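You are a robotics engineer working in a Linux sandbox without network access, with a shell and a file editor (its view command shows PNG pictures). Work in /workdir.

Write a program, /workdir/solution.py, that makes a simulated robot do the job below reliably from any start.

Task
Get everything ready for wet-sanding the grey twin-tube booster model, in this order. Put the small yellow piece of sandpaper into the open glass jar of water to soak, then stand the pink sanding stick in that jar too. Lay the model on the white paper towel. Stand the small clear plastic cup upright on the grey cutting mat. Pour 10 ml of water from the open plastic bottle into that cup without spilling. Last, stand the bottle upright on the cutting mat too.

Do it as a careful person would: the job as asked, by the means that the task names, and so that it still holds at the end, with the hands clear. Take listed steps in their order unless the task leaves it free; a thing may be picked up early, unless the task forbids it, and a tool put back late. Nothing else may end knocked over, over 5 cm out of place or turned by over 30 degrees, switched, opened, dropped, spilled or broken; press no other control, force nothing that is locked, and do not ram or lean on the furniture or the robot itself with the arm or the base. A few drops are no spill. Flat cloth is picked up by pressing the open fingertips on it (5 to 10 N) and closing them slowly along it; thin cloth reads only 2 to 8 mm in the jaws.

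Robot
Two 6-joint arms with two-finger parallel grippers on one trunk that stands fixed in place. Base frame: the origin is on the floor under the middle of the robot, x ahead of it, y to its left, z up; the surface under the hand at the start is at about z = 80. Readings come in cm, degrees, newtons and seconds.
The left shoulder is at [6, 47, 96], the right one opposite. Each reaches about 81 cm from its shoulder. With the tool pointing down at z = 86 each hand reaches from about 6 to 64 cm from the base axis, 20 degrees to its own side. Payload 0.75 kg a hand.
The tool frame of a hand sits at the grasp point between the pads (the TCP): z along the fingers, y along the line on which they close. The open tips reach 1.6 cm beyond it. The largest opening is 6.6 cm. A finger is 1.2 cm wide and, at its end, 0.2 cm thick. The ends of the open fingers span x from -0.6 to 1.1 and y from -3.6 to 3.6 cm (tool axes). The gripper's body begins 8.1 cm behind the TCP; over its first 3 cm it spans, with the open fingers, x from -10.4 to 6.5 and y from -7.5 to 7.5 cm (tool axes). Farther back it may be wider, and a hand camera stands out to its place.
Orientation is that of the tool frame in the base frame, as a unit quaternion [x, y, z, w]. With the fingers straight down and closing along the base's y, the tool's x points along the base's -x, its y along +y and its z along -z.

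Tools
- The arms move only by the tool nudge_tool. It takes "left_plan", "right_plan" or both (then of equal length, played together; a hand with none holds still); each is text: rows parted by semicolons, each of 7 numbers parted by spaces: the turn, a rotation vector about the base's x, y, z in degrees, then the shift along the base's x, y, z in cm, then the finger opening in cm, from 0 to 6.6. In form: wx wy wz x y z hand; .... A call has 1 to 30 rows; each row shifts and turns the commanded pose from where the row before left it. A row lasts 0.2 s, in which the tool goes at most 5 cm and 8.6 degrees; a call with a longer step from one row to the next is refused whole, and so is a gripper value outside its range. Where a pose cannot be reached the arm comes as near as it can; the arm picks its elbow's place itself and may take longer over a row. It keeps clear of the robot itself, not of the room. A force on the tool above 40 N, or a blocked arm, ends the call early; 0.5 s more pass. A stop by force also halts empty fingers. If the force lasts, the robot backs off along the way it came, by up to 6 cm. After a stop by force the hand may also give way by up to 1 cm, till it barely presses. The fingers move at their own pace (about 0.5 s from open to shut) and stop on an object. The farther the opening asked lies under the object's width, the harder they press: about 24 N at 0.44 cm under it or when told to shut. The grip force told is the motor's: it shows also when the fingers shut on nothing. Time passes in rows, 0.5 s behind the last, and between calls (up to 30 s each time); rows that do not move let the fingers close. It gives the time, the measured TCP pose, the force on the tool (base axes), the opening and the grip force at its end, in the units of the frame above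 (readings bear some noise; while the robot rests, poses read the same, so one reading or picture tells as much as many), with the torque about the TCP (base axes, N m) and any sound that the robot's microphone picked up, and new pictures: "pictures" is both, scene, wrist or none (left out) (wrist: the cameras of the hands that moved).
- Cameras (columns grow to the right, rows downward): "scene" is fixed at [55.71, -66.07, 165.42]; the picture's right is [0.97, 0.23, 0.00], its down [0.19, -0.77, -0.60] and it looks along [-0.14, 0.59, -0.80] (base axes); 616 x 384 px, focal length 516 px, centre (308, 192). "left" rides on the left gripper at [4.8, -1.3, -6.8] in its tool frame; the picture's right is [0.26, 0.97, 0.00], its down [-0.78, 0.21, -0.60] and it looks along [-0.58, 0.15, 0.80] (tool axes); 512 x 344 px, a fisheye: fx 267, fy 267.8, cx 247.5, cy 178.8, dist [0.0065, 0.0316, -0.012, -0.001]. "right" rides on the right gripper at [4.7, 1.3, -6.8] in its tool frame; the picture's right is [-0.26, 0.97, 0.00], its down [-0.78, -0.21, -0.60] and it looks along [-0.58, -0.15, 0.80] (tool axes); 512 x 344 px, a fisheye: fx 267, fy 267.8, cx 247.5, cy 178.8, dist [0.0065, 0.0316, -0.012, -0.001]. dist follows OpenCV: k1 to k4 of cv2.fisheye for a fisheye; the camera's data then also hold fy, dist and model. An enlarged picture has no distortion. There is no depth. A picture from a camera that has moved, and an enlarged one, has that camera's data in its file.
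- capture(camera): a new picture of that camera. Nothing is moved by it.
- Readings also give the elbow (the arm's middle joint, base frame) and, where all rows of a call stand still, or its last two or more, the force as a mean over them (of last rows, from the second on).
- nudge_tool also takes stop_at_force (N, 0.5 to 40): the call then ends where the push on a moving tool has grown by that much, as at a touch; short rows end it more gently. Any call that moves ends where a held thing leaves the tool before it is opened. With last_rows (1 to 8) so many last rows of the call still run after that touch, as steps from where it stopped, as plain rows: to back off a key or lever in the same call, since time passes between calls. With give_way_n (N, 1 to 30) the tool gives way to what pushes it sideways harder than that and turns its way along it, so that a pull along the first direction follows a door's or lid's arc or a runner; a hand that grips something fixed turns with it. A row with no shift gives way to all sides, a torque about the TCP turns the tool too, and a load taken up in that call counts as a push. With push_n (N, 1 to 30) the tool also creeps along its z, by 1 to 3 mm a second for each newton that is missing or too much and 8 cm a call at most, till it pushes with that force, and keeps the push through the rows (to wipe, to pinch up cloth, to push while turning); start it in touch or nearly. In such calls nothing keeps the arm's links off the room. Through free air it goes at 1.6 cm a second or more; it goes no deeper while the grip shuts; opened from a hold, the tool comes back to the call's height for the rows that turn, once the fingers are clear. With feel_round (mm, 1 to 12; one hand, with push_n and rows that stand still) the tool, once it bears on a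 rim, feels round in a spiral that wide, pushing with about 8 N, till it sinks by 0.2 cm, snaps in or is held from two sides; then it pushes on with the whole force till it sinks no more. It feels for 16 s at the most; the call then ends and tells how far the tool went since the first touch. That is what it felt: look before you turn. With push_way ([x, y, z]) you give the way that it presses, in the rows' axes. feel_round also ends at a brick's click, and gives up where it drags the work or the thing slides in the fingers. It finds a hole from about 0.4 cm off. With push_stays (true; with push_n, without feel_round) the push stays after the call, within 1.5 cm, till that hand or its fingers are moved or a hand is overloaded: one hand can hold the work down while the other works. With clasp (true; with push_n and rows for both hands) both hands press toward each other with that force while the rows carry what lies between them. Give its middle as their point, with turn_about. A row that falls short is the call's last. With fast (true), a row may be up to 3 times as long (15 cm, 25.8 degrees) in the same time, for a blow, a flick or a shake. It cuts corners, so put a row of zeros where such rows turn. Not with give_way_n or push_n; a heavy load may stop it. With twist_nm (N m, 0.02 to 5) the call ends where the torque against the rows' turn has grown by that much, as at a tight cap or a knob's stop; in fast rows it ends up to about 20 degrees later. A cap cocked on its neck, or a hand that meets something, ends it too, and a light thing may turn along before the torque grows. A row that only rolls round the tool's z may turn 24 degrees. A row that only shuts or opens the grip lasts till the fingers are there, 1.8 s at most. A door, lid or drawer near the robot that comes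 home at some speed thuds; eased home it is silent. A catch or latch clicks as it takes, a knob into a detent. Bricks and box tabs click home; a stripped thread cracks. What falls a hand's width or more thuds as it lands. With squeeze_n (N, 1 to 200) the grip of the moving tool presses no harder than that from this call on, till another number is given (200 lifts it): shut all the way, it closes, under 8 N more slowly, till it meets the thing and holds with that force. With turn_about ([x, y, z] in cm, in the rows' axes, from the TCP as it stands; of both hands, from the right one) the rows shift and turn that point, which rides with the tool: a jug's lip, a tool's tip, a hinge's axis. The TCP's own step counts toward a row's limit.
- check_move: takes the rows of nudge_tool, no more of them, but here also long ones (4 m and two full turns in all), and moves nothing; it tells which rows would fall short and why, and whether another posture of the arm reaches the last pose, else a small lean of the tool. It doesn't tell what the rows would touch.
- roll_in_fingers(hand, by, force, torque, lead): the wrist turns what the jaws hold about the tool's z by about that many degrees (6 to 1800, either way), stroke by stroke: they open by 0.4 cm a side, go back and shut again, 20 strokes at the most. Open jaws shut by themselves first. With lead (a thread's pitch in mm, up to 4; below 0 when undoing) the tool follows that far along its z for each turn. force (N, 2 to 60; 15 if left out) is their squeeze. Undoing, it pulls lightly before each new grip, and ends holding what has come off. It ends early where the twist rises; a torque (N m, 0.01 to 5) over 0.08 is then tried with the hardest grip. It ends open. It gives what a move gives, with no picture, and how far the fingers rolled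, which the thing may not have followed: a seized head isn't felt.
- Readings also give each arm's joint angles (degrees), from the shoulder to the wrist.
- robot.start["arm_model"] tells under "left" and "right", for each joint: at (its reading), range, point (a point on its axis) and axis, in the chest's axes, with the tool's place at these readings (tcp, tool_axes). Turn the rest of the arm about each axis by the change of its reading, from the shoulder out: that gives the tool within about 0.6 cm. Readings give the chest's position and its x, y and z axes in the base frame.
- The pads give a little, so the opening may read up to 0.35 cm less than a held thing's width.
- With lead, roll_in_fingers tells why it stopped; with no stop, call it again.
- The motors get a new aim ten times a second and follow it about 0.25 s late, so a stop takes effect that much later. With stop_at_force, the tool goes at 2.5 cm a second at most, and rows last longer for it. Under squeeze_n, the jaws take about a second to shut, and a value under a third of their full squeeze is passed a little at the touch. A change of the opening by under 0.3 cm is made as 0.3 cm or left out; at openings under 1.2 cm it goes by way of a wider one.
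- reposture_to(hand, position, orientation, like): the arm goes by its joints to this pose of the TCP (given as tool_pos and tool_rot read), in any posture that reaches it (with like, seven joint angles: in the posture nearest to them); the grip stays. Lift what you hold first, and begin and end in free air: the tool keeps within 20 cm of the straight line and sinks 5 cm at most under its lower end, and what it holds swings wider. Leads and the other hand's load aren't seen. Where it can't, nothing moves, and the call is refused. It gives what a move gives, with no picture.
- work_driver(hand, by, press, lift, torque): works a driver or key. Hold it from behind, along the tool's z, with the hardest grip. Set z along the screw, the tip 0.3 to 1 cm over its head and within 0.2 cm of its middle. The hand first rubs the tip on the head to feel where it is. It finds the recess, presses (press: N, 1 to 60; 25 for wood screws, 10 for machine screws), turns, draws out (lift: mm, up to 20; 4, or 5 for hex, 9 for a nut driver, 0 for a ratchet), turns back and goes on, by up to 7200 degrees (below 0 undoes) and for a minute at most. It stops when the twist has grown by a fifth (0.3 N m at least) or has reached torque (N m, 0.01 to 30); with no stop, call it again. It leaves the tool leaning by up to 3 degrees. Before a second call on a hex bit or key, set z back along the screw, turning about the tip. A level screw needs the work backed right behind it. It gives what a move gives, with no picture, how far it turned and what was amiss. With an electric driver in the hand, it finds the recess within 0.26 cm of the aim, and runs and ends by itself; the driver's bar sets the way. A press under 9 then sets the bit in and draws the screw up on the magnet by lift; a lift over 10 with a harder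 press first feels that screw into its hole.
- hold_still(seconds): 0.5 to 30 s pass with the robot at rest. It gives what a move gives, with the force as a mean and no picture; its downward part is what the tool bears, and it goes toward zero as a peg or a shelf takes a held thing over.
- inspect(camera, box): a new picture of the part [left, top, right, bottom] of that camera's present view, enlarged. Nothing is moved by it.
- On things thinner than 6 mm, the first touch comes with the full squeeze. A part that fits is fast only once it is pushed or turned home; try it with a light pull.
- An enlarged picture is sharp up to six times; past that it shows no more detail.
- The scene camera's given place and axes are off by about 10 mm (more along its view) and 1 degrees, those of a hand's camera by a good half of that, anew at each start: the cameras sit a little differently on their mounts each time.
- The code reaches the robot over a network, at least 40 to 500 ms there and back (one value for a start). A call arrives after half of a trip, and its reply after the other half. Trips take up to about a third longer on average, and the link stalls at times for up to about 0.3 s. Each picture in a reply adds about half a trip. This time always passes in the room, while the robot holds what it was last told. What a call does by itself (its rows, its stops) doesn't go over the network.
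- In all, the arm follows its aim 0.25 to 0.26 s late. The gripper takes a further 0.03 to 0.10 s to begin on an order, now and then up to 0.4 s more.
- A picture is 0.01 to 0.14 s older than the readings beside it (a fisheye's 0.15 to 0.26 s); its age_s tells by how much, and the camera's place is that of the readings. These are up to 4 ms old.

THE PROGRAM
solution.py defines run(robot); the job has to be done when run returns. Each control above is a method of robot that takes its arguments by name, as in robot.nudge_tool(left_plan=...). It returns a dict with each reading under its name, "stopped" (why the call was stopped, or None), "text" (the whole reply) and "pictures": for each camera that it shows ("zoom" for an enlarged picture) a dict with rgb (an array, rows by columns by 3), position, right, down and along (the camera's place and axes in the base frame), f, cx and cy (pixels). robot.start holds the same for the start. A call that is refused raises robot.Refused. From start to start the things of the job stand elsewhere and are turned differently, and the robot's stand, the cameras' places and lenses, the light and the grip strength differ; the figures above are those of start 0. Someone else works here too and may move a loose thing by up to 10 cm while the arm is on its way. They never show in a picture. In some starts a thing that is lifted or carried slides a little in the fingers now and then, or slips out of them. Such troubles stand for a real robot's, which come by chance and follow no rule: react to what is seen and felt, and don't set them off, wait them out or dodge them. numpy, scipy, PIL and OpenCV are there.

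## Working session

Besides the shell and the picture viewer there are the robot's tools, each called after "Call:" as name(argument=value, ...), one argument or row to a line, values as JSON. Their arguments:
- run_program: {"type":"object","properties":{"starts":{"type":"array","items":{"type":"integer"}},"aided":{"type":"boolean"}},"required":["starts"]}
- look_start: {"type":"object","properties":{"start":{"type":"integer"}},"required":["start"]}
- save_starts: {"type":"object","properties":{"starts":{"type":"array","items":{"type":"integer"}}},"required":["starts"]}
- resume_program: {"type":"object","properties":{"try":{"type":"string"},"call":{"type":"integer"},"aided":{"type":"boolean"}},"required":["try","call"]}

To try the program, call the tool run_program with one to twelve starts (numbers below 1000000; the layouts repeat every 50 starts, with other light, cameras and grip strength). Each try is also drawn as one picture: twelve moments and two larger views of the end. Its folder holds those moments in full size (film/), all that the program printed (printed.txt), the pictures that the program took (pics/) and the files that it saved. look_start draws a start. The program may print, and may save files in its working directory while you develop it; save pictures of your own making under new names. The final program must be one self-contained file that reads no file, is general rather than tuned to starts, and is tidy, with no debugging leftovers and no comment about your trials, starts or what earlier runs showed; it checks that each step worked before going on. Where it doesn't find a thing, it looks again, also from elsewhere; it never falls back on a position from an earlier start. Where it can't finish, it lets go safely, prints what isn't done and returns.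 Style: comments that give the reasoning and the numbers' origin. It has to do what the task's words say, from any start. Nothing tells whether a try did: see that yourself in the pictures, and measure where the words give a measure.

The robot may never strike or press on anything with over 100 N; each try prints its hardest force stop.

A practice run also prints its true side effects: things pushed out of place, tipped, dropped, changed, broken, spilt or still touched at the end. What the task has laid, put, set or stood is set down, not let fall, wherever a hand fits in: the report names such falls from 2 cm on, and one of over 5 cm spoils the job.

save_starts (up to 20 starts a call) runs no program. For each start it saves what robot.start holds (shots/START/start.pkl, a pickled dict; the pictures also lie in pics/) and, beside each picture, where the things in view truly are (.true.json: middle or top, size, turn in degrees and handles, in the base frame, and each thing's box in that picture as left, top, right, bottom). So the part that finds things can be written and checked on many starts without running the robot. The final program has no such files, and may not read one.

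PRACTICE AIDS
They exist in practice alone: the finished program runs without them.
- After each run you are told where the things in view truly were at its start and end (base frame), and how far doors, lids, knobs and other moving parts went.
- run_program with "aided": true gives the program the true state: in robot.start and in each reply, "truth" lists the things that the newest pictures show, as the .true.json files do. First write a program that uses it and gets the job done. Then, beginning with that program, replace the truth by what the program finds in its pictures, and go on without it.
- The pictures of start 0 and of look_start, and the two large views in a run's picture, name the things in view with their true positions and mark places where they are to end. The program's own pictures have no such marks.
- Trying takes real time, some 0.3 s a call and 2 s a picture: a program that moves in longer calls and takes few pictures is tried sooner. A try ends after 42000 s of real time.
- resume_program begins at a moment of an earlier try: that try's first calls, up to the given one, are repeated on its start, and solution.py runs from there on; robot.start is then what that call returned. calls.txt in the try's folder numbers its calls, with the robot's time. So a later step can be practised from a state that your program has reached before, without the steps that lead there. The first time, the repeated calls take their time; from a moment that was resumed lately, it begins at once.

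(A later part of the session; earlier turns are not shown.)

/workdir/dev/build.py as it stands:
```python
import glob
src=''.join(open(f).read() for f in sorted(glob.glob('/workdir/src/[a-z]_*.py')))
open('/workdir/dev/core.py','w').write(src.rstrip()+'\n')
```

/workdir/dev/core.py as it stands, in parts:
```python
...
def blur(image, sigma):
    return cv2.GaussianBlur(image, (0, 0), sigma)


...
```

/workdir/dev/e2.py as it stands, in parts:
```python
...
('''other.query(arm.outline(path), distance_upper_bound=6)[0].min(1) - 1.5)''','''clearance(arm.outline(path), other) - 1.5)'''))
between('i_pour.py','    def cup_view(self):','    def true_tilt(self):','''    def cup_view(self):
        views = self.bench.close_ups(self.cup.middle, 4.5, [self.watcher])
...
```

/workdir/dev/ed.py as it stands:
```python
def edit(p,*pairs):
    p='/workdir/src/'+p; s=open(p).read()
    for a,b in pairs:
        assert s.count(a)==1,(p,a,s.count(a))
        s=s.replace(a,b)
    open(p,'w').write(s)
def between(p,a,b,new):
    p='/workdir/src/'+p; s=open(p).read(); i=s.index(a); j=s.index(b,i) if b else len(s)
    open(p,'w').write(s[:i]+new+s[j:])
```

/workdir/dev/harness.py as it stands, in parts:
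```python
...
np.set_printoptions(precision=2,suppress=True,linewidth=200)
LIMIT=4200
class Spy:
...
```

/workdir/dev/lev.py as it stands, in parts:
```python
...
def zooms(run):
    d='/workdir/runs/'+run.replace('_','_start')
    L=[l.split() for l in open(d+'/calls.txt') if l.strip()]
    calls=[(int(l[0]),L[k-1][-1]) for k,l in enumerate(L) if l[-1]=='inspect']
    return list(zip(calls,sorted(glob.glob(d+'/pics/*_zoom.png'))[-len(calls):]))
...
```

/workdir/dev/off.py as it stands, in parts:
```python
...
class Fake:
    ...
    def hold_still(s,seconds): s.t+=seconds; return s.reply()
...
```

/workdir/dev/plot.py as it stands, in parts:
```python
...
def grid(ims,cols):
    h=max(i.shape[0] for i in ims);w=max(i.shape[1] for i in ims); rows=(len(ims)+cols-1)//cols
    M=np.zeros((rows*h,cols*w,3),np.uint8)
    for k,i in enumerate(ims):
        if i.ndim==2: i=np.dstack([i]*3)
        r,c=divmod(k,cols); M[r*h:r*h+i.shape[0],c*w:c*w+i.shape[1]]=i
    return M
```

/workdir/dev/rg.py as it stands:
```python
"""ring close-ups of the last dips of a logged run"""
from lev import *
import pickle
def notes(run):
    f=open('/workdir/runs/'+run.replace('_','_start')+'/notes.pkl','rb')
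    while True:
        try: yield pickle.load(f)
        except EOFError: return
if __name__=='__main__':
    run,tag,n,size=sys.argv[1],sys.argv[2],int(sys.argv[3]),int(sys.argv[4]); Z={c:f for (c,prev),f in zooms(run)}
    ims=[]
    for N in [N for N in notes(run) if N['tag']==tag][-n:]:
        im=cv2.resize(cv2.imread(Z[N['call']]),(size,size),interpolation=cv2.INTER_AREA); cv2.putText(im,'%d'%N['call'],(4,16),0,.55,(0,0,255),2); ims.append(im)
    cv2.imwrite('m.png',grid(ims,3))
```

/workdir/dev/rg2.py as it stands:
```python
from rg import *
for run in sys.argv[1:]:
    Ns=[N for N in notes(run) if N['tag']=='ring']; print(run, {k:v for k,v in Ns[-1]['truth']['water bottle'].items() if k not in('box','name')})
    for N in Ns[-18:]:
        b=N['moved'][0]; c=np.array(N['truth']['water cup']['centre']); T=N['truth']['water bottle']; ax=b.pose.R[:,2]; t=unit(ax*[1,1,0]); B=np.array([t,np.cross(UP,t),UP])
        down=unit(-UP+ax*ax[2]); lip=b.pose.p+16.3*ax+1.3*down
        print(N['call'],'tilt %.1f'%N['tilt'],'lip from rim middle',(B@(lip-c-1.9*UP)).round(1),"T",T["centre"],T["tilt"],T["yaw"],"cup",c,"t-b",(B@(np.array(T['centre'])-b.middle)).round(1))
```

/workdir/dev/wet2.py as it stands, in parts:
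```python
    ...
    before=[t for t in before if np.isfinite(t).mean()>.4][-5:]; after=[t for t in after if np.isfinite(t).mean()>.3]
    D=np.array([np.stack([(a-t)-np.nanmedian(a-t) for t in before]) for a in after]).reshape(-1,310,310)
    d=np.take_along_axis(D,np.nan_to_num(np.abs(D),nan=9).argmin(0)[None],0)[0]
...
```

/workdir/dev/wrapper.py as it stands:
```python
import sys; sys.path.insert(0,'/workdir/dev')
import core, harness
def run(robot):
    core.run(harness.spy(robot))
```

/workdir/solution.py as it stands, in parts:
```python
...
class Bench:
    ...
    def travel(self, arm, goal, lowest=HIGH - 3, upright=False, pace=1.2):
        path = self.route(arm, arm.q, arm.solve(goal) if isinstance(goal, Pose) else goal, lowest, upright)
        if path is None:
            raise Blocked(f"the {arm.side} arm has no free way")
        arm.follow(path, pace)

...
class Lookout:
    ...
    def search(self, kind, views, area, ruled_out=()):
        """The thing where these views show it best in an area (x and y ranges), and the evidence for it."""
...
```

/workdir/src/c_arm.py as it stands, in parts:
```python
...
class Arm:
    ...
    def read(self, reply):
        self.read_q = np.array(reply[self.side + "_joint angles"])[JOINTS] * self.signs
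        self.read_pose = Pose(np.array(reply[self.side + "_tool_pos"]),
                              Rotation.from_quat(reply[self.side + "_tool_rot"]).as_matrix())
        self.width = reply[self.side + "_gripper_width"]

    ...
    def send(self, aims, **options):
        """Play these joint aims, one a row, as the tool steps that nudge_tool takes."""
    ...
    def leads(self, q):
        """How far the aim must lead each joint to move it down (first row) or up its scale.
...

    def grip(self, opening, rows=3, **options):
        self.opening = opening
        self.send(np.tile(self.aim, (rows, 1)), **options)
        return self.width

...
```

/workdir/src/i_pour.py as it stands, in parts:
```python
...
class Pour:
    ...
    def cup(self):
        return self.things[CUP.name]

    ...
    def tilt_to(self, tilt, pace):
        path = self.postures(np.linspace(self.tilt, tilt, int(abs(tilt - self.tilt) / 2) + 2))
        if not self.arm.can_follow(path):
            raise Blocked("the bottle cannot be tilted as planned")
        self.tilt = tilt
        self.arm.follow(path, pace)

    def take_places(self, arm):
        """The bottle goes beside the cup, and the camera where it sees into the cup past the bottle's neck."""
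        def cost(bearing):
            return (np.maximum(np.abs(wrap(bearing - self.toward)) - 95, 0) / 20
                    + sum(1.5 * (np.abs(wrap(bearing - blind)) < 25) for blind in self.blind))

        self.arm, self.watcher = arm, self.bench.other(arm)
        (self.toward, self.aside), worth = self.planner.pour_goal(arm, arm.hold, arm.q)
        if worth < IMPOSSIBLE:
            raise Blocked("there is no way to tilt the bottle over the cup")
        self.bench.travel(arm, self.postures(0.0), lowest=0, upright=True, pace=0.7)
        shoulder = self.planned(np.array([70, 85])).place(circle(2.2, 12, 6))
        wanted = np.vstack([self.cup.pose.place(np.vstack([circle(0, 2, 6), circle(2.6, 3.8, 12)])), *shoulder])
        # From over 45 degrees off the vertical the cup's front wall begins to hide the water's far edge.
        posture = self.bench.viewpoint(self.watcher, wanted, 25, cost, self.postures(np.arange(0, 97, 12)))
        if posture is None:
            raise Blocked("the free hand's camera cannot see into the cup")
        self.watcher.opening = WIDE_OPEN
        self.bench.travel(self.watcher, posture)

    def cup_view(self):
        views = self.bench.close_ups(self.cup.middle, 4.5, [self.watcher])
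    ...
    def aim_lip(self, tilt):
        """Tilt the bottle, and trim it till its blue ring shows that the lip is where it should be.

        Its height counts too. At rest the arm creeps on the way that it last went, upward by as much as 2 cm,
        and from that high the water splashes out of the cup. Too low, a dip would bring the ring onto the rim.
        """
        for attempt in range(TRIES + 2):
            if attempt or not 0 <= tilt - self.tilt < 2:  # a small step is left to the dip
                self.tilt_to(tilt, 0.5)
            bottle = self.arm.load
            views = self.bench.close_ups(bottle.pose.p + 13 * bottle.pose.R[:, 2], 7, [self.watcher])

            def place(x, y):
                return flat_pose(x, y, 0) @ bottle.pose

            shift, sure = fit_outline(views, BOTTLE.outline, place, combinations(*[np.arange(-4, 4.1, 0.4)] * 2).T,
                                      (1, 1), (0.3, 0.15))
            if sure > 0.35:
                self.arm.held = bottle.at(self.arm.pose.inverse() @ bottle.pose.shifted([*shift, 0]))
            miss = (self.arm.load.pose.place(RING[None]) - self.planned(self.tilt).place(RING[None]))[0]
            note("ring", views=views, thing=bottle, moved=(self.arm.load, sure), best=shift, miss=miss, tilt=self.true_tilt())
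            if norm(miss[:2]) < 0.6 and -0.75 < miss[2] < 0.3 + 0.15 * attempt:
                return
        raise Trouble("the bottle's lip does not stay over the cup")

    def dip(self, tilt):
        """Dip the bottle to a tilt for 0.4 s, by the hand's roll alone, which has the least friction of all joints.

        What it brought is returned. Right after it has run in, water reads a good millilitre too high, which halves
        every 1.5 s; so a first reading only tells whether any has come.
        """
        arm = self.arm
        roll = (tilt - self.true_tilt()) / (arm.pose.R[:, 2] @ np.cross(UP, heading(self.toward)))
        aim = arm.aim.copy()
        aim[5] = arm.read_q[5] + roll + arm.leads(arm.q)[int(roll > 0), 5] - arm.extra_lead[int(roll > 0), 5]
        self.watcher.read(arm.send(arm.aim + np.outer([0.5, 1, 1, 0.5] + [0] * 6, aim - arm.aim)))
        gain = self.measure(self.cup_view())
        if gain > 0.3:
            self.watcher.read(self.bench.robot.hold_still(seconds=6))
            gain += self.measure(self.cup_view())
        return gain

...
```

View /workdir/dev/m.png

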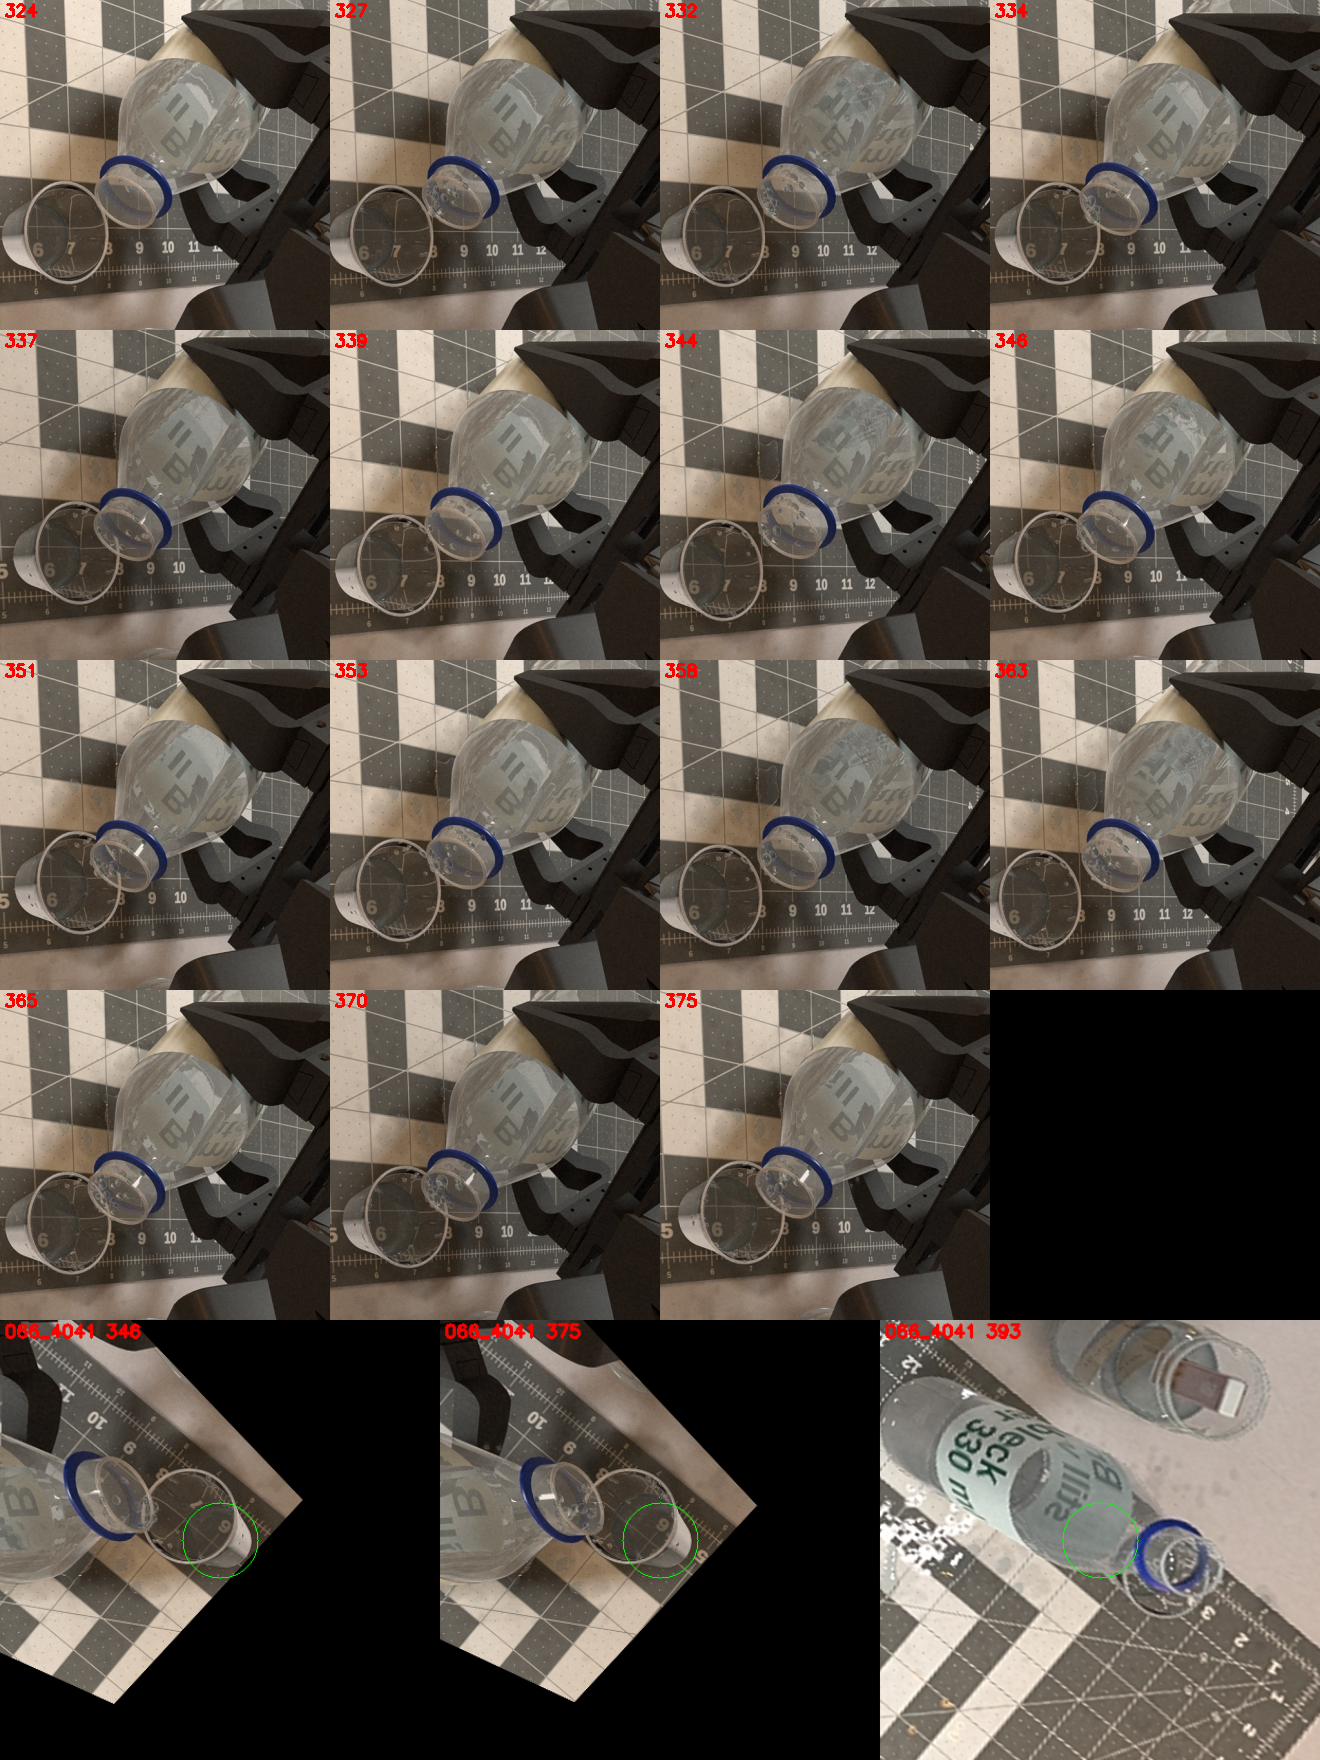

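```bash
cd /workdir/dev; export OMP_NUM_THREADS=1; rm m.png; sed -i 's/Z\[-7:\]/Z[max(k,len(Z)-10):]/; s/^    D=np.array/    if not(before and after): print("none",run); continue\n    D=np.array/' wet2.py; python3 wet2.py 065_4041 065_4046 066_4041 065_4027 065_5002 066_4046 066_133 066_104 064_4000 064_4005 064_4013 064_4022 064_4027 064_4031 064_4034 064_4041 064_4046 064_4048 063_3011 063_3020
```

```text
none 064_4000
```

View /workdir/dev/m.png

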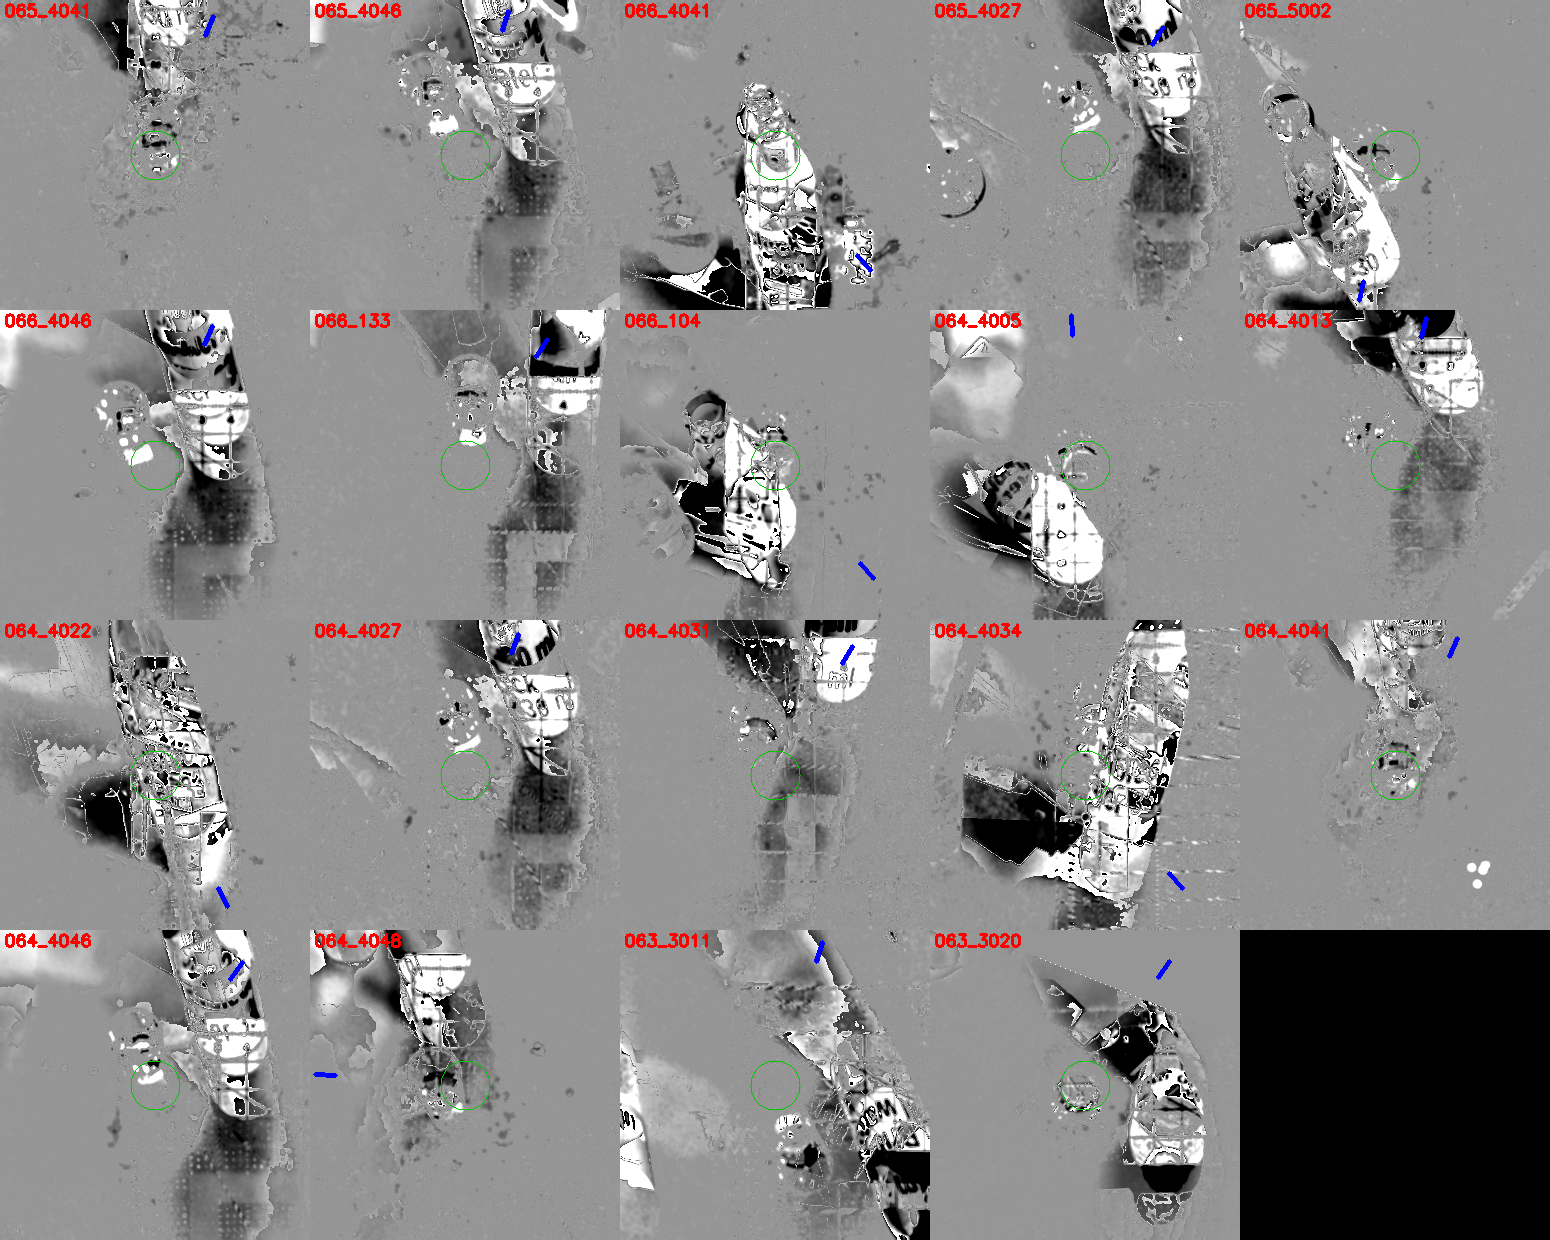

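```bash
cd /workdir/dev; export OMP_NUM_THREADS=1; python3 - <<'E'
from ed import edit, between
edit('c_arm.py',
('''    def grip(self, opening, rows=3, **options):
''','''    def relax(self):
        """Make ready for a long rest, in which a joint that is still led would creep on, by up to 2 cm at the hand.

        Each aim goes to the middle of its dead band. The shoulder's goes only a fifth of the way from lowering
        to lifting, since it creeps up about three times as far as down.
        """
        down, up = self.leads(self.q)
        share = np.array([0.5, 0.2, 0.5, 0.5, 0.5, 0.5])
        self.send((self.q - self.offsets + up + share * (down - up))[None])

    def grip(self, opening, rows=3, **options):
'''))
edit('i_pour.py',
('''        Its height counts too. At rest the arm creeps on the way that it last went, upward by as much as 2 cm,
        and from that high the water splashes out of the cup. Too low, a dip would bring the ring onto the rim.
''','''        From too high the water would splash out of the cup; from too low, a dip would bring the ring onto the rim.
'''),
('''                self.tilt_to(tilt, 0.5)
''','''                self.tilt_to(tilt, 0.5)
                self.arm.relax()
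'''),
('''        self.bench.travel(self.watcher, posture)
''','''        self.bench.travel(self.watcher, posture)
        self.watcher.relax()
'''),
('''            self.watcher.read(self.bench.robot.hold_still(seconds=6))
''','''            reply = self.bench.robot.hold_still(seconds=4)
            arm.read(reply)
            self.watcher.read(reply)
'''),
('''Right after it has run in, water reads a good millilitre too high, which halves
        every 1.5 s; so a first reading only tells whether any has come.''','''For three seconds after it has run in, water reads up to a millilitre too high,
        so a first reading only tells whether any has come.'''))
E
python3 build.py; sed -i 's/^LIMIT=4200/LIMIT=3000/' harness.py; python3 -c "import core, harness"; cat > dl.py <<'E'
import sys,re,glob
for f in sorted(glob.glob('/workdir/runs/%s_*/log.txt'%sys.argv[1])):
    o=[];s=''
    for l in open(f):
        if '# ring' in l:
            m=[float(v) for v in re.search(r'miss=\[(.*?)\]',l)[1].split()]; s+='(%.1f %+.2f)'%((m[0]**2+m[1]**2)**.5,m[2])
        elif '# dip' in l:
            m=re.search(r'peak=(\S+) gain=(\S+) poured=(\S+)',l); o.append(s+('%.1f:%s'%(float(m[1]),m[2]) if float(m[3])>.25 else '')); s=''
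        elif '>> trying' in l: print(l)
    print(f.split('/')[3],l[:24],'trims',sum(x.count('(')-1 for x in o),' '.join(o[-13:]))
E
sed -n '/def reposture/,/def picture/p' ../src/c_arm.py | head -40; cp wrapper.py ../solution.py
```

```text
    def reposture(self, q):
        """Go to a posture by the joints. That also makes the commanded pose known exactly."""
        aim = q - self.offsets
        goal = self.tool(aim)
        like = np.zeros(7)
        like[JOINTS] = aim * self.signs
        try:
            self.read(self.robot.reposture_to(hand=self.side, position=goal.p.tolist(), like=like.tolist(),
                                              orientation=Rotation.from_matrix(goal.R).as_quat().tolist()))
        except self.robot.Refused as refusal:
            raise Trouble(f"the {self.side} arm cannot change its posture: {refusal}") from refusal
        self.aim = aim

    def take_stock(self):
        """Make the commanded pose known again, after the robot may have changed it by itself."""
        try:
            self.reposture(self.q)
        except Trouble:
            self.aim = self.q - self.offsets  # it is then near the measured one

    def rest(self, **options):
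        """Let the arm come to rest, as a picture lags the readings."""
        return self.send(self.aim[None], **options)

    def picture(self):
```

Call:
run_program(
  starts=[4046,4041,133,104],
  aided=true,
)

```text
start 4046: the program ran to its end; ended at 600 s after 468 calls; force stops 0; side effects: something was spilt; picture: runs/068_start4046/film.png
truly, at the start (base frame, cm): curled sandpaper middle [33.5, -16.5, 80.2], its own corners [[33.5, -13.6, 80.0], [30.8, -17.6, 80.0], [33.6, -19.4, 80.0], [36.2, -15.4, 80.0]], 100% lying open; rinse jar middle [44.1, -18.4, 83.7], turned -118.0 degrees; fine sanding stick middle [30.0, -5.3, 80.4], turned -12.0 degrees; twin booster model middle [60.3, -10.3, 81.8], turned -126.0 degrees; paper towel middle [41.0, -37.0, 80.0], its own corners [[32.4, -23.5, 80.3], [34.1, -51.4, 80.1], [49.6, -50.5, 80.0], [47.9, -22.6, 80.3]], 100% lying open; water cup middle [40.8, 2.0, 81.9], turned 137.0 degrees; cutting mat top [67.5, -9.0, 80.2], turned -90.0 degrees; water bottle middle [39.5, 19.3, 88.1], turned -41.0 degrees; display base middle [58.0, -47.5, 81.0], turned -90.0 degrees; cutting mat middle [67.2, -14.9, 80.1], turned -90.0 degrees; unpainted model wing middle [55.0, 22.5, 80.2], turned -95.0 degrees
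truly, at the end (base frame, cm): curled sandpaper middle [44.3, -18.3, 80.8], its own corners [[42.6, -20.5, 80.4], [46.8, -18.3, 80.4], [46.1, -16.6, 80.7], [41.7, -17.6, 80.4]], 80% lying open; rinse jar middle [44.1, -18.3, 83.7], turned -118.0 degrees; fine sanding stick middle [42.9, -17.0, 87.5], turned -47.0 degrees; twin booster model middle [41.1, -36.6, 81.7], turned -86.0 degrees; paper towel middle [41.0, -37.0, 80.0], its own corners [[32.5, -23.5, 80.3], [34.1, -51.4, 80.1], [49.6, -50.5, 80.0], [47.9, -22.6, 80.3]], 100% lying open; water cup middle [54.0, 2.9, 82.1], turned 94.0 degrees; cutting mat top [67.5, -9.0, 80.2], turned -90.0 degrees; water bottle middle [62.3, 2.6, 88.3], turned 18.0 degrees
truly, parts that move: black clamp handle turns from 0 (shut) to 40 (open) degrees: -0 at the start, -0 to -0 on the way, -0 at the end; shaker jar holder turns from -50 (shut) to 50 (open) degrees: 0 at the start, 0 to 0 on the way, 0 at the end; booth fan switch turns from -13 (shut) to 13 (open) degrees: -13 at the start, -13 to -13 on the way, -13 at the end; shaker switch turns from -13 (shut) to 13 (open) degrees: -13 at the start, -13 to -13 on the way, -13 at the end
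done: sandpaper into the jar
done: sanding stick into the jar
trying again, as the right arm was stopped: stopped in row 5 (right hand): the held thing left the tool; the commanded pose is now the measured one
done: model onto the towel
done: cup onto the mat
poured 9.8 ml
done: 10 ml into the cup, bottle onto the mat

start 4041: the program ran to its end; ended at 603 s after 400 calls; force stops 0; side effects: none; picture: runs/068_start4041/film.png
truly, at the start (base frame, cm): curled sandpaper middle [33.5, -21.5, 80.2], its own corners [[33.5, -18.6, 80.0], [30.8, -22.6, 80.0], [33.6, -24.4, 80.0], [36.2, -20.4, 80.0]], 100% lying open; rinse jar middle [45.4, -19.8, 83.7], turned 147.0 degrees; fine sanding stick middle [26.2, -13.3, 80.4], turned 96.0 degrees; twin booster model middle [60.3, -15.3, 81.8], turned -126.0 degrees; paper towel middle [41.0, -42.0, 80.0], its own corners [[32.4, -28.5, 80.3], [34.1, -56.4, 80.1], [49.6, -55.5, 80.0], [47.9, -27.6, 80.3]], 100% lying open; water cup middle [37.1, -4.3, 81.9], turned 165.0 degrees; cutting mat top [67.5, -14.0, 80.2], turned -90.0 degrees; water bottle middle [45.2, 11.4, 88.1], turned -61.0 degrees; unpainted model wing middle [55.0, 17.5, 80.2], turned -95.0 degrees; stirring stick middle [51.5, 27.0, 80.1], turned -87.0 degrees; black clamp handle middle [62.5, 10.5, 80.7], turned to -0.0 degrees (shut 0.0, open 40.0); cutting mat middle [67.2, -19.9, 80.1], turned -90.0 degrees; spring clamp middle [63.7, 11.7, 80.6], turned -52.0 degrees
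truly, at the end (base frame, cm): curled sandpaper middle [45.4, -19.9, 81.4], its own corners [[43.5, -21.7, 82.3], [47.9, -20.5, 81.5], [47.4, -18.8, 80.7], [43.0, -19.2, 80.4]], 70% lying open; rinse jar middle [45.4, -19.8, 83.7], turned 148.0 degrees; fine sanding stick middle [46.2, -21.1, 87.1], turned 121.0 degrees; twin booster model middle [40.9, -41.9, 81.7], turned -88.0 degrees; paper towel middle [41.0, -42.0, 80.0], its own corners [[32.4, -28.6, 80.4], [34.1, -56.4, 80.1], [49.6, -55.5, 80.0], [47.9, -27.6, 80.3]], 100% lying open; water cup middle [54.1, -12.0, 82.1], turned -156.0 degrees; cutting mat top [67.5, -14.0, 80.2], turned -90.0 degrees; water bottle middle [56.2, -2.1, 88.3], turned -85.0 degrees; paint shaker plug middle [35.0, 60.3, 88.0], turned 0.0 degrees
truly, parts that move: black clamp handle turns from 0 (shut) to 40 (open) degrees: -0 at the start, -0 to -0 on the way, -0 at the end; shaker jar holder turns from -50 (shut) to 50 (open) degrees: 0 at the start, 0 to 0 on the way, 0 at the end; shaker switch turns from -13 (shut) to 13 (open) degrees: -13 at the start, -13 to -13 on the way, -13 at the end; booth fan switch turns from -13 (shut) to 13 (open) degrees: -13 at the start, -13 to -13 on the way, -13 at the end
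done: sandpaper into the jar
done: sanding stick into the jar
done: model onto the towel
done: cup onto the mat
poured 11.5 ml
done: 10 ml into the cup, bottle onto the mat

start 133: the program ran to its end; ended at 712 s after 429 calls; force stops 0; side effects: none; picture: runs/068_start133/film.png
truly, at the start (base frame, cm): curled sandpaper middle [33.5, -16.5, 80.2], its own corners [[33.5, -13.6, 80.0], [30.8, -17.6, 80.0], [33.6, -19.4, 80.0], [36.2, -15.4, 80.0]], 100% lying open; rinse jar middle [28.2, -6.2, 83.7], turned -73.0 degrees; fine sanding stick middle [27.5, 1.3, 80.4], turned -12.0 degrees; twin booster model middle [60.3, -10.3, 81.8], turned -126.0 degrees; paper towel middle [41.0, -37.0, 80.0], its own corners [[32.4, -23.5, 80.3], [34.1, -51.4, 80.1], [49.6, -50.5, 80.0], [47.9, -22.6, 80.3]], 100% lying open; water cup middle [44.2, -0.9, 81.9], turned -45.0 degrees; cutting mat top [67.5, -9.0, 80.2], turned -90.0 degrees; water bottle middle [38.6, 24.1, 88.1], turned 28.0 degrees; unpainted model wing middle [55.0, 22.5, 80.2], turned -95.0 degrees; stirring stick middle [51.5, 32.0, 80.1], turned -87.0 degrees; black clamp handle middle [62.5, 15.5, 80.7], turned to -0.0 degrees (shut 0.0, open 40.0)
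truly, at the end (base frame, cm): curled sandpaper middle [28.3, -6.3, 80.8], its own corners [[26.7, -8.4, 80.4], [30.8, -6.3, 80.4], [30.2, -4.8, 80.6], [25.7, -5.6, 80.5]], 79% lying open; rinse jar middle [28.2, -6.2, 83.7], turned -73.0 degrees; fine sanding stick middle [28.1, -7.8, 87.1], turned 87.0 degrees; twin booster model middle [41.3, -36.5, 81.7], turned -86.0 degrees; paper towel middle [41.1, -37.0, 80.0], its own corners [[32.5, -23.6, 80.4], [34.2, -51.4, 80.1], [49.6, -50.5, 80.0], [47.9, -22.6, 80.3]], 100% lying open; water cup middle [53.8, 3.1, 82.1], turned -12.0 degrees; cutting mat top [67.5, -9.0, 80.2], turned -90.0 degrees; water bottle middle [61.7, 3.4, 88.3], turned 99.0 degrees
truly, parts that move: black clamp handle turns from 0 (shut) to 40 (open) degrees: -0 at the start, -0 to -0 on the way, -0 at the end; shaker switch turns from -13 (shut) to 13 (open) degrees: -13 at the start, -13 to -13 on the way, -13 at the end; booth fan switch turns from -13 (shut) to 13 (open) degrees: -13 at the start, -13 to -13 on the way, -13 at the end; shaker jar holder turns from -50 (shut) to 50 (open) degrees: 0 at the start, 0 to 0 on the way, 0 at the end
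done: sandpaper into the jar
done: sanding stick into the jar
done: model onto the towel
done: cup onto the mat
poured 9.7 ml
done: 10 ml into the cup, bottle onto the mat

start 104: the program ran to its end; ended at 546 s after 369 calls; force stops 0; side effects: none; picture: runs/068_start104/film.png
truly, at the start (base frame, cm): curled sandpaper middle [33.5, -21.5, 80.2], its own corners [[33.5, -18.6, 80.0], [30.8, -22.6, 80.0], [33.6, -24.4, 80.0], [36.2, -20.4, 80.0]], 100% lying open; rinse jar middle [45.2, -13.5, 83.7], turned 122.0 degrees; fine sanding stick middle [31.6, 1.5, 80.4], turned -96.0 degrees; twin booster model middle [60.3, -15.3, 81.8], turned -126.0 degrees; paper towel middle [41.0, -42.0, 80.0], its own corners [[32.4, -28.5, 80.3], [34.1, -56.4, 80.1], [49.6, -55.5, 80.0], [47.9, -27.6, 80.3]], 100% lying open; water cup middle [43.3, 0.7, 81.9], turned -147.0 degrees; cutting mat top [67.5, -14.0, 80.2], turned -90.0 degrees; water bottle middle [43.8, 12.4, 88.1], turned 161.0 degrees; unpainted model wing middle [55.0, 17.5, 80.2], turned -95.0 degrees; stirring stick middle [51.5, 27.0, 80.1], turned -87.0 degrees; black clamp handle middle [62.5, 10.5, 80.7], turned to -0.0 degrees (shut 0.0, open 40.0); spring clamp middle [63.7, 11.7, 80.6], turned -52.0 degrees
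truly, at the end (base frame, cm): curled sandpaper middle [44.9, -12.6, 82.6], its own corners [[43.4, -13.9, 84.5], [47.2, -12.4, 82.2], [46.7, -11.4, 81.6], [42.6, -13.6, 81.8]], 49% lying open; rinse jar middle [45.2, -13.5, 83.7], turned 122.0 degrees; fine sanding stick middle [44.0, -15.5, 88.4], turned -117.0 degrees; twin booster model middle [40.9, -41.7, 81.7], turned -88.0 degrees; paper towel middle [41.0, -42.0, 80.0], its own corners [[32.4, -28.5, 80.4], [34.1, -56.4, 80.1], [49.6, -55.5, 80.0], [47.8, -27.6, 80.3]], 100% lying open; water cup middle [55.4, -7.0, 82.1], turned -93.0 degrees; cutting mat top [67.5, -14.0, 80.2], turned -90.0 degrees; water bottle middle [55.6, -16.4, 88.3], turned 152.0 degrees; paint shaker plug middle [35.0, 60.3, 88.0], turned 0.0 degrees
truly, parts that move: black clamp handle turns from 0 (shut) to 40 (open) degrees: -0 at the start, -0 to -0 on the way, -0 at the end; shaker switch turns from -13 (shut) to 13 (open) degrees: -13 at the start, -13 to -13 on the way, -13 at the end; booth fan switch turns from -13 (shut) to 13 (open) degrees: -13 at the start, -13 to -13 on the way, -13 at the end
done: sandpaper into the jar
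done: sanding stick into the jar
done: model onto the towel
done: cup onto the mat
poured 10.8 ml
done: 10 ml into the cup, bottle onto the mat
```

```bash
cd /workdir; cp dev/old/solution_063.py solution.py; python3 dev/dl.py 067
```

```text
(no output)
```

```bash
cd /workdir/dev; md5sum ../solution.py; export OMP_NUM_THREADS=1; python3 dl.py 068; python3 rg2.py 068_4046 | tail -n 12; rm -f m.png; python3 wet2.py 068_4046 068_4041 068_133 068_104 064_4046; cp m.png m1.png; python3 rg.py 068_4046 ring 12 330; python3 -c "
import cv2,numpy as np
m=cv2.imread('m.png'); T=[m[330*i:330*i+330,330*j:330*j+330] for i in range(4) for j in range(3)]
a=np.vstack([np.hstack(T[4*i:4*i+4]) for i in range(3)]); b=cv2.resize(cv2.imread('m1.png'),(1320,264)); cv2.imwrite('m.png',np.vstack([a,b]))"
```

```text
53b6e1105154b5fccb29acf750854895  ../solution.py
068_start104 369 545.9 real 2221 +1.0 trims 0 (0.1 -0.01) (0.1 -0.06) (0.1 -0.12) (0.1 -0.11) (0.1 -0.22) (0.1 +0.08) (0.1 -0.00) (0.1 -0.01) (0.1 -0.13) (0.1 -0.02)88.6:2.02 (0.1 -0.16)88.7:1.27 (0.3 -0.27)89.0:5.71 (0.2 -0.23)88.8:1.60
068_start133 429 711.8 real 2465 +1.1 trims 0 (0.0 -0.25) (0.2 -0.10) (0.3 -0.11) (0.0 -0.16) (0.2 -0.32) (0.1 -0.18) (0.1 -0.19)87.6:0.21 (0.1 +0.17)88.6:1.11 (0.1 -0.01)88.9:1.83 (0.1 -0.11)89.0:2.03 (0.1 -0.16)89.1:2.11 (0.0 -0.25)89.1:0.60 (0.1 -0.21)89.2:1.79
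068_start4041 400 603.0 real 2570 +0.9 trims 1 (0.1 -0.06) (0.6 +0.02)(0.1 -0.23) (0.1 -0.20) (0.0 -0.07) (0.0 -0.17) (0.1 +0.12) (0.1 +0.01)88.6:1.36 (0.0 +0.10)88.8:0.93 (0.1 +0.06)89.2:2.28 (0.0 -0.13)89.2:2.59 (0.0 -0.07)89.1:0.52 (0.1 -0.22)89.3:1.28 (0.1 -0.32)89.2:2.56
  >> trying again, as the right arm was stopped: stopped in row 5 (right hand): the held thing left the tool; the commanded pose is now the measured one

068_start4046 468 600.0 real 2482 +0.9 trims 2 (0.1 +0.01) (0.1 +0.18) (0.2 +0.18) (0.2 +0.31)(0.1 -0.09) (0.2 -0.16) (0.1 -0.24)92.6:0.91 (0.1 -0.29)93.0:0.74 (0.2 -0.33)93.4:0.97 (0.1 -0.39)93.7:2.20 (0.1 -0.37)93.8:2.64 (0.2 -0.42)93.5:0.39 (0.2 -0.51)93.8:0.69 (0.2 -0.59)93.8:1.13
392 tilt 85.1 lip from rim middle [-1.1  1.7  2.2] T [59.4, 9.7, 86.7] 81 -31.0 cup [54.   2.9 82.1] t-b [ 0.7 -0.5 -0.1]
397 tilt 86.9 lip from rim middle [-1.2  1.7  2.3] T [59.4, 9.8, 87.1] 83 -31.0 cup [54.   2.9 82.1] t-b [ 0.7 -0.5 -0.1]
400 tilt 86.7 lip from rim middle [-1.2  1.4  1.9] T [59.2, 9.9, 86.7] 83 -31.0 cup [54.   2.9 82.1] t-b [ 0.7 -0.4 -0. ]
403 tilt 87.0 lip from rim middle [-1.2  1.4  1.8] T [59.2, 9.9, 86.6] 83 -31.0 cup [54.   2.9 82.1] t-b [ 0.7 -0.4 -0.1]
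408 tilt 89.3 lip from rim middle [-1.2  1.4  1.8] T [59.3, 9.9, 86.9] 85 -32.0 cup [54.   2.9 82.1] t-b [ 0.6 -0.3 -0.1]
413 tilt 89.2 lip from rim middle [-1.3  1.5  1.7] T [59.3, 9.9, 86.8] 85 -32.0 cup [54.   2.9 82.1] t-b [ 0.7 -0.4 -0.1]
418 tilt 89.4 lip from rim middle [-1.3  1.4  1.7] T [59.3, 9.9, 86.8] 85 -32.0 cup [54.   2.9 82.1] t-b [ 0.8 -0.3 -0.1]
423 tilt 89.4 lip from rim middle [-1.3  1.5  1.6] T [59.4, 9.9, 86.7] 85 -32.0 cup [54.   2.9 82.1] t-b [ 0.7 -0.4 -0.1]
428 tilt 89.3 lip from rim middle [-1.3  1.5  1.6] T [59.4, 9.9, 86.7] 85 -32.0 cup [54.   2.9 82.1] t-b [ 0.7 -0.3 -0.1]
433 tilt 89.2 lip from rim middle [-1.4  1.5  1.6] T [59.4, 9.9, 86.7] 85 -32.0 cup [54.   2.9 82.1] t-b [ 0.8 -0.3 -0.1]
438 tilt 89.1 lip from rim middle [-1.3  1.4  1.5] T [59.4, 9.9, 86.6] 85 -32.0 cup [54.   2.9 82.1] t-b [ 0.7 -0.2 -0.1]
443 tilt 89.2 lip from rim middle [-1.4  1.5  1.4] T [59.3, 10.0, 86.5] 85 -32.0 cup [54.   2.9 82.1] t-b [ 0.7 -0.4 -0.1]
```

View /workdir/dev/m.png

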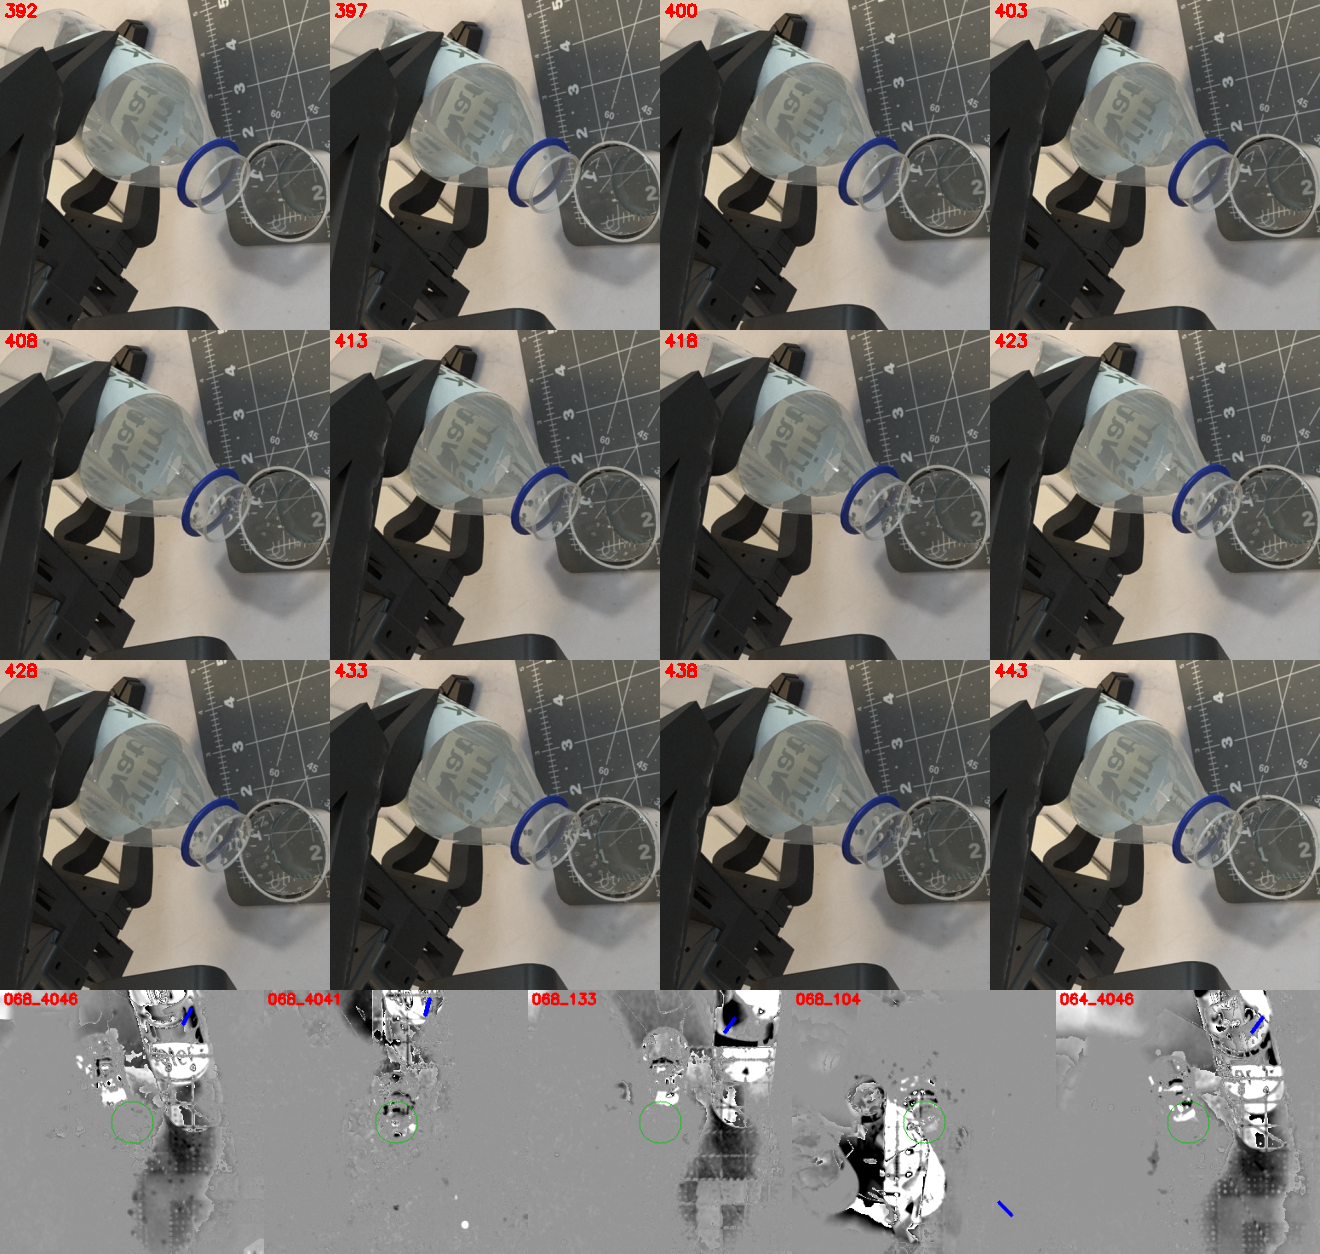

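Call:
save_starts(
  starts=[4041],
)

```text
shots/4041: start.pkl, pics/000_scene.true.json, pics/000_right.true.json, pics/000_left.true.json
```

```bash
cd /workdir/dev; export OMP_NUM_THREADS=1; cat > w3.py <<'E'
from rg import *
run=sys.argv[1]; Z={c:f for (c,prev),f in zooms(run)}; A=list(notes(run))
lv=[N['call'] for N in A if N['tag']=='level']
def tile(c,n=400):
    im=cv2.resize(cv2.imread(Z[c]),(n,n),interpolation=cv2.INTER_AREA); cv2.putText(im,'%d'%c,(4,16),0,.55,(0,0,255),2); return im
last=[c for c in Z if c>lv[-1]]; print(last)
F=sorted(glob.glob('/workdir/runs/'+run.replace('_','_start')+'/film/*.png')); a,b=[blur(np.log(cv2.imread(f).mean(-1)+8).astype(np.float32),.7) for f in (F[1],F[-1])]
d=np.clip((b-a-np.median(b-a))*900+150,0,255).astype(np.uint8); h,w=d.shape; d=cv2.cvtColor(cv2.resize(d[int(h*.27):,int(w*.27):int(w*.27+h*.73)],(400,400),interpolation=cv2.INTER_CUBIC),cv2.COLOR_GRAY2BGR)
cv2.imwrite('m.png',grid([tile(lv[-18]),tile(lv[-9]),tile(lv[-1]),d]+[tile(c) for c in (last[0],last[-3],last[-2],last[-1])],4))
E
python3 w3.py 068_4046; grep -n "sound\|heard\|left the tool" ../runs/068_start4046/log.txt | cut -c1-220 | head
```

```text
[453, 454, 455, 462, 463, 464, 465, 466]
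284:156 217.3 real 398 +3.0 nudge_tool  right rows 20 pos [58.37, -8.91, 89.05] F [1.3, 0.7, 1.9] w 0.94 stopped in row 5 (right hand): the held thing left the tool; the commanded pose is now the measured one 
285:  >> trying again, as the right arm was stopped: stopped in row 5 (right hand): the held thing left the tool; the commanded pose is now the measured one
```

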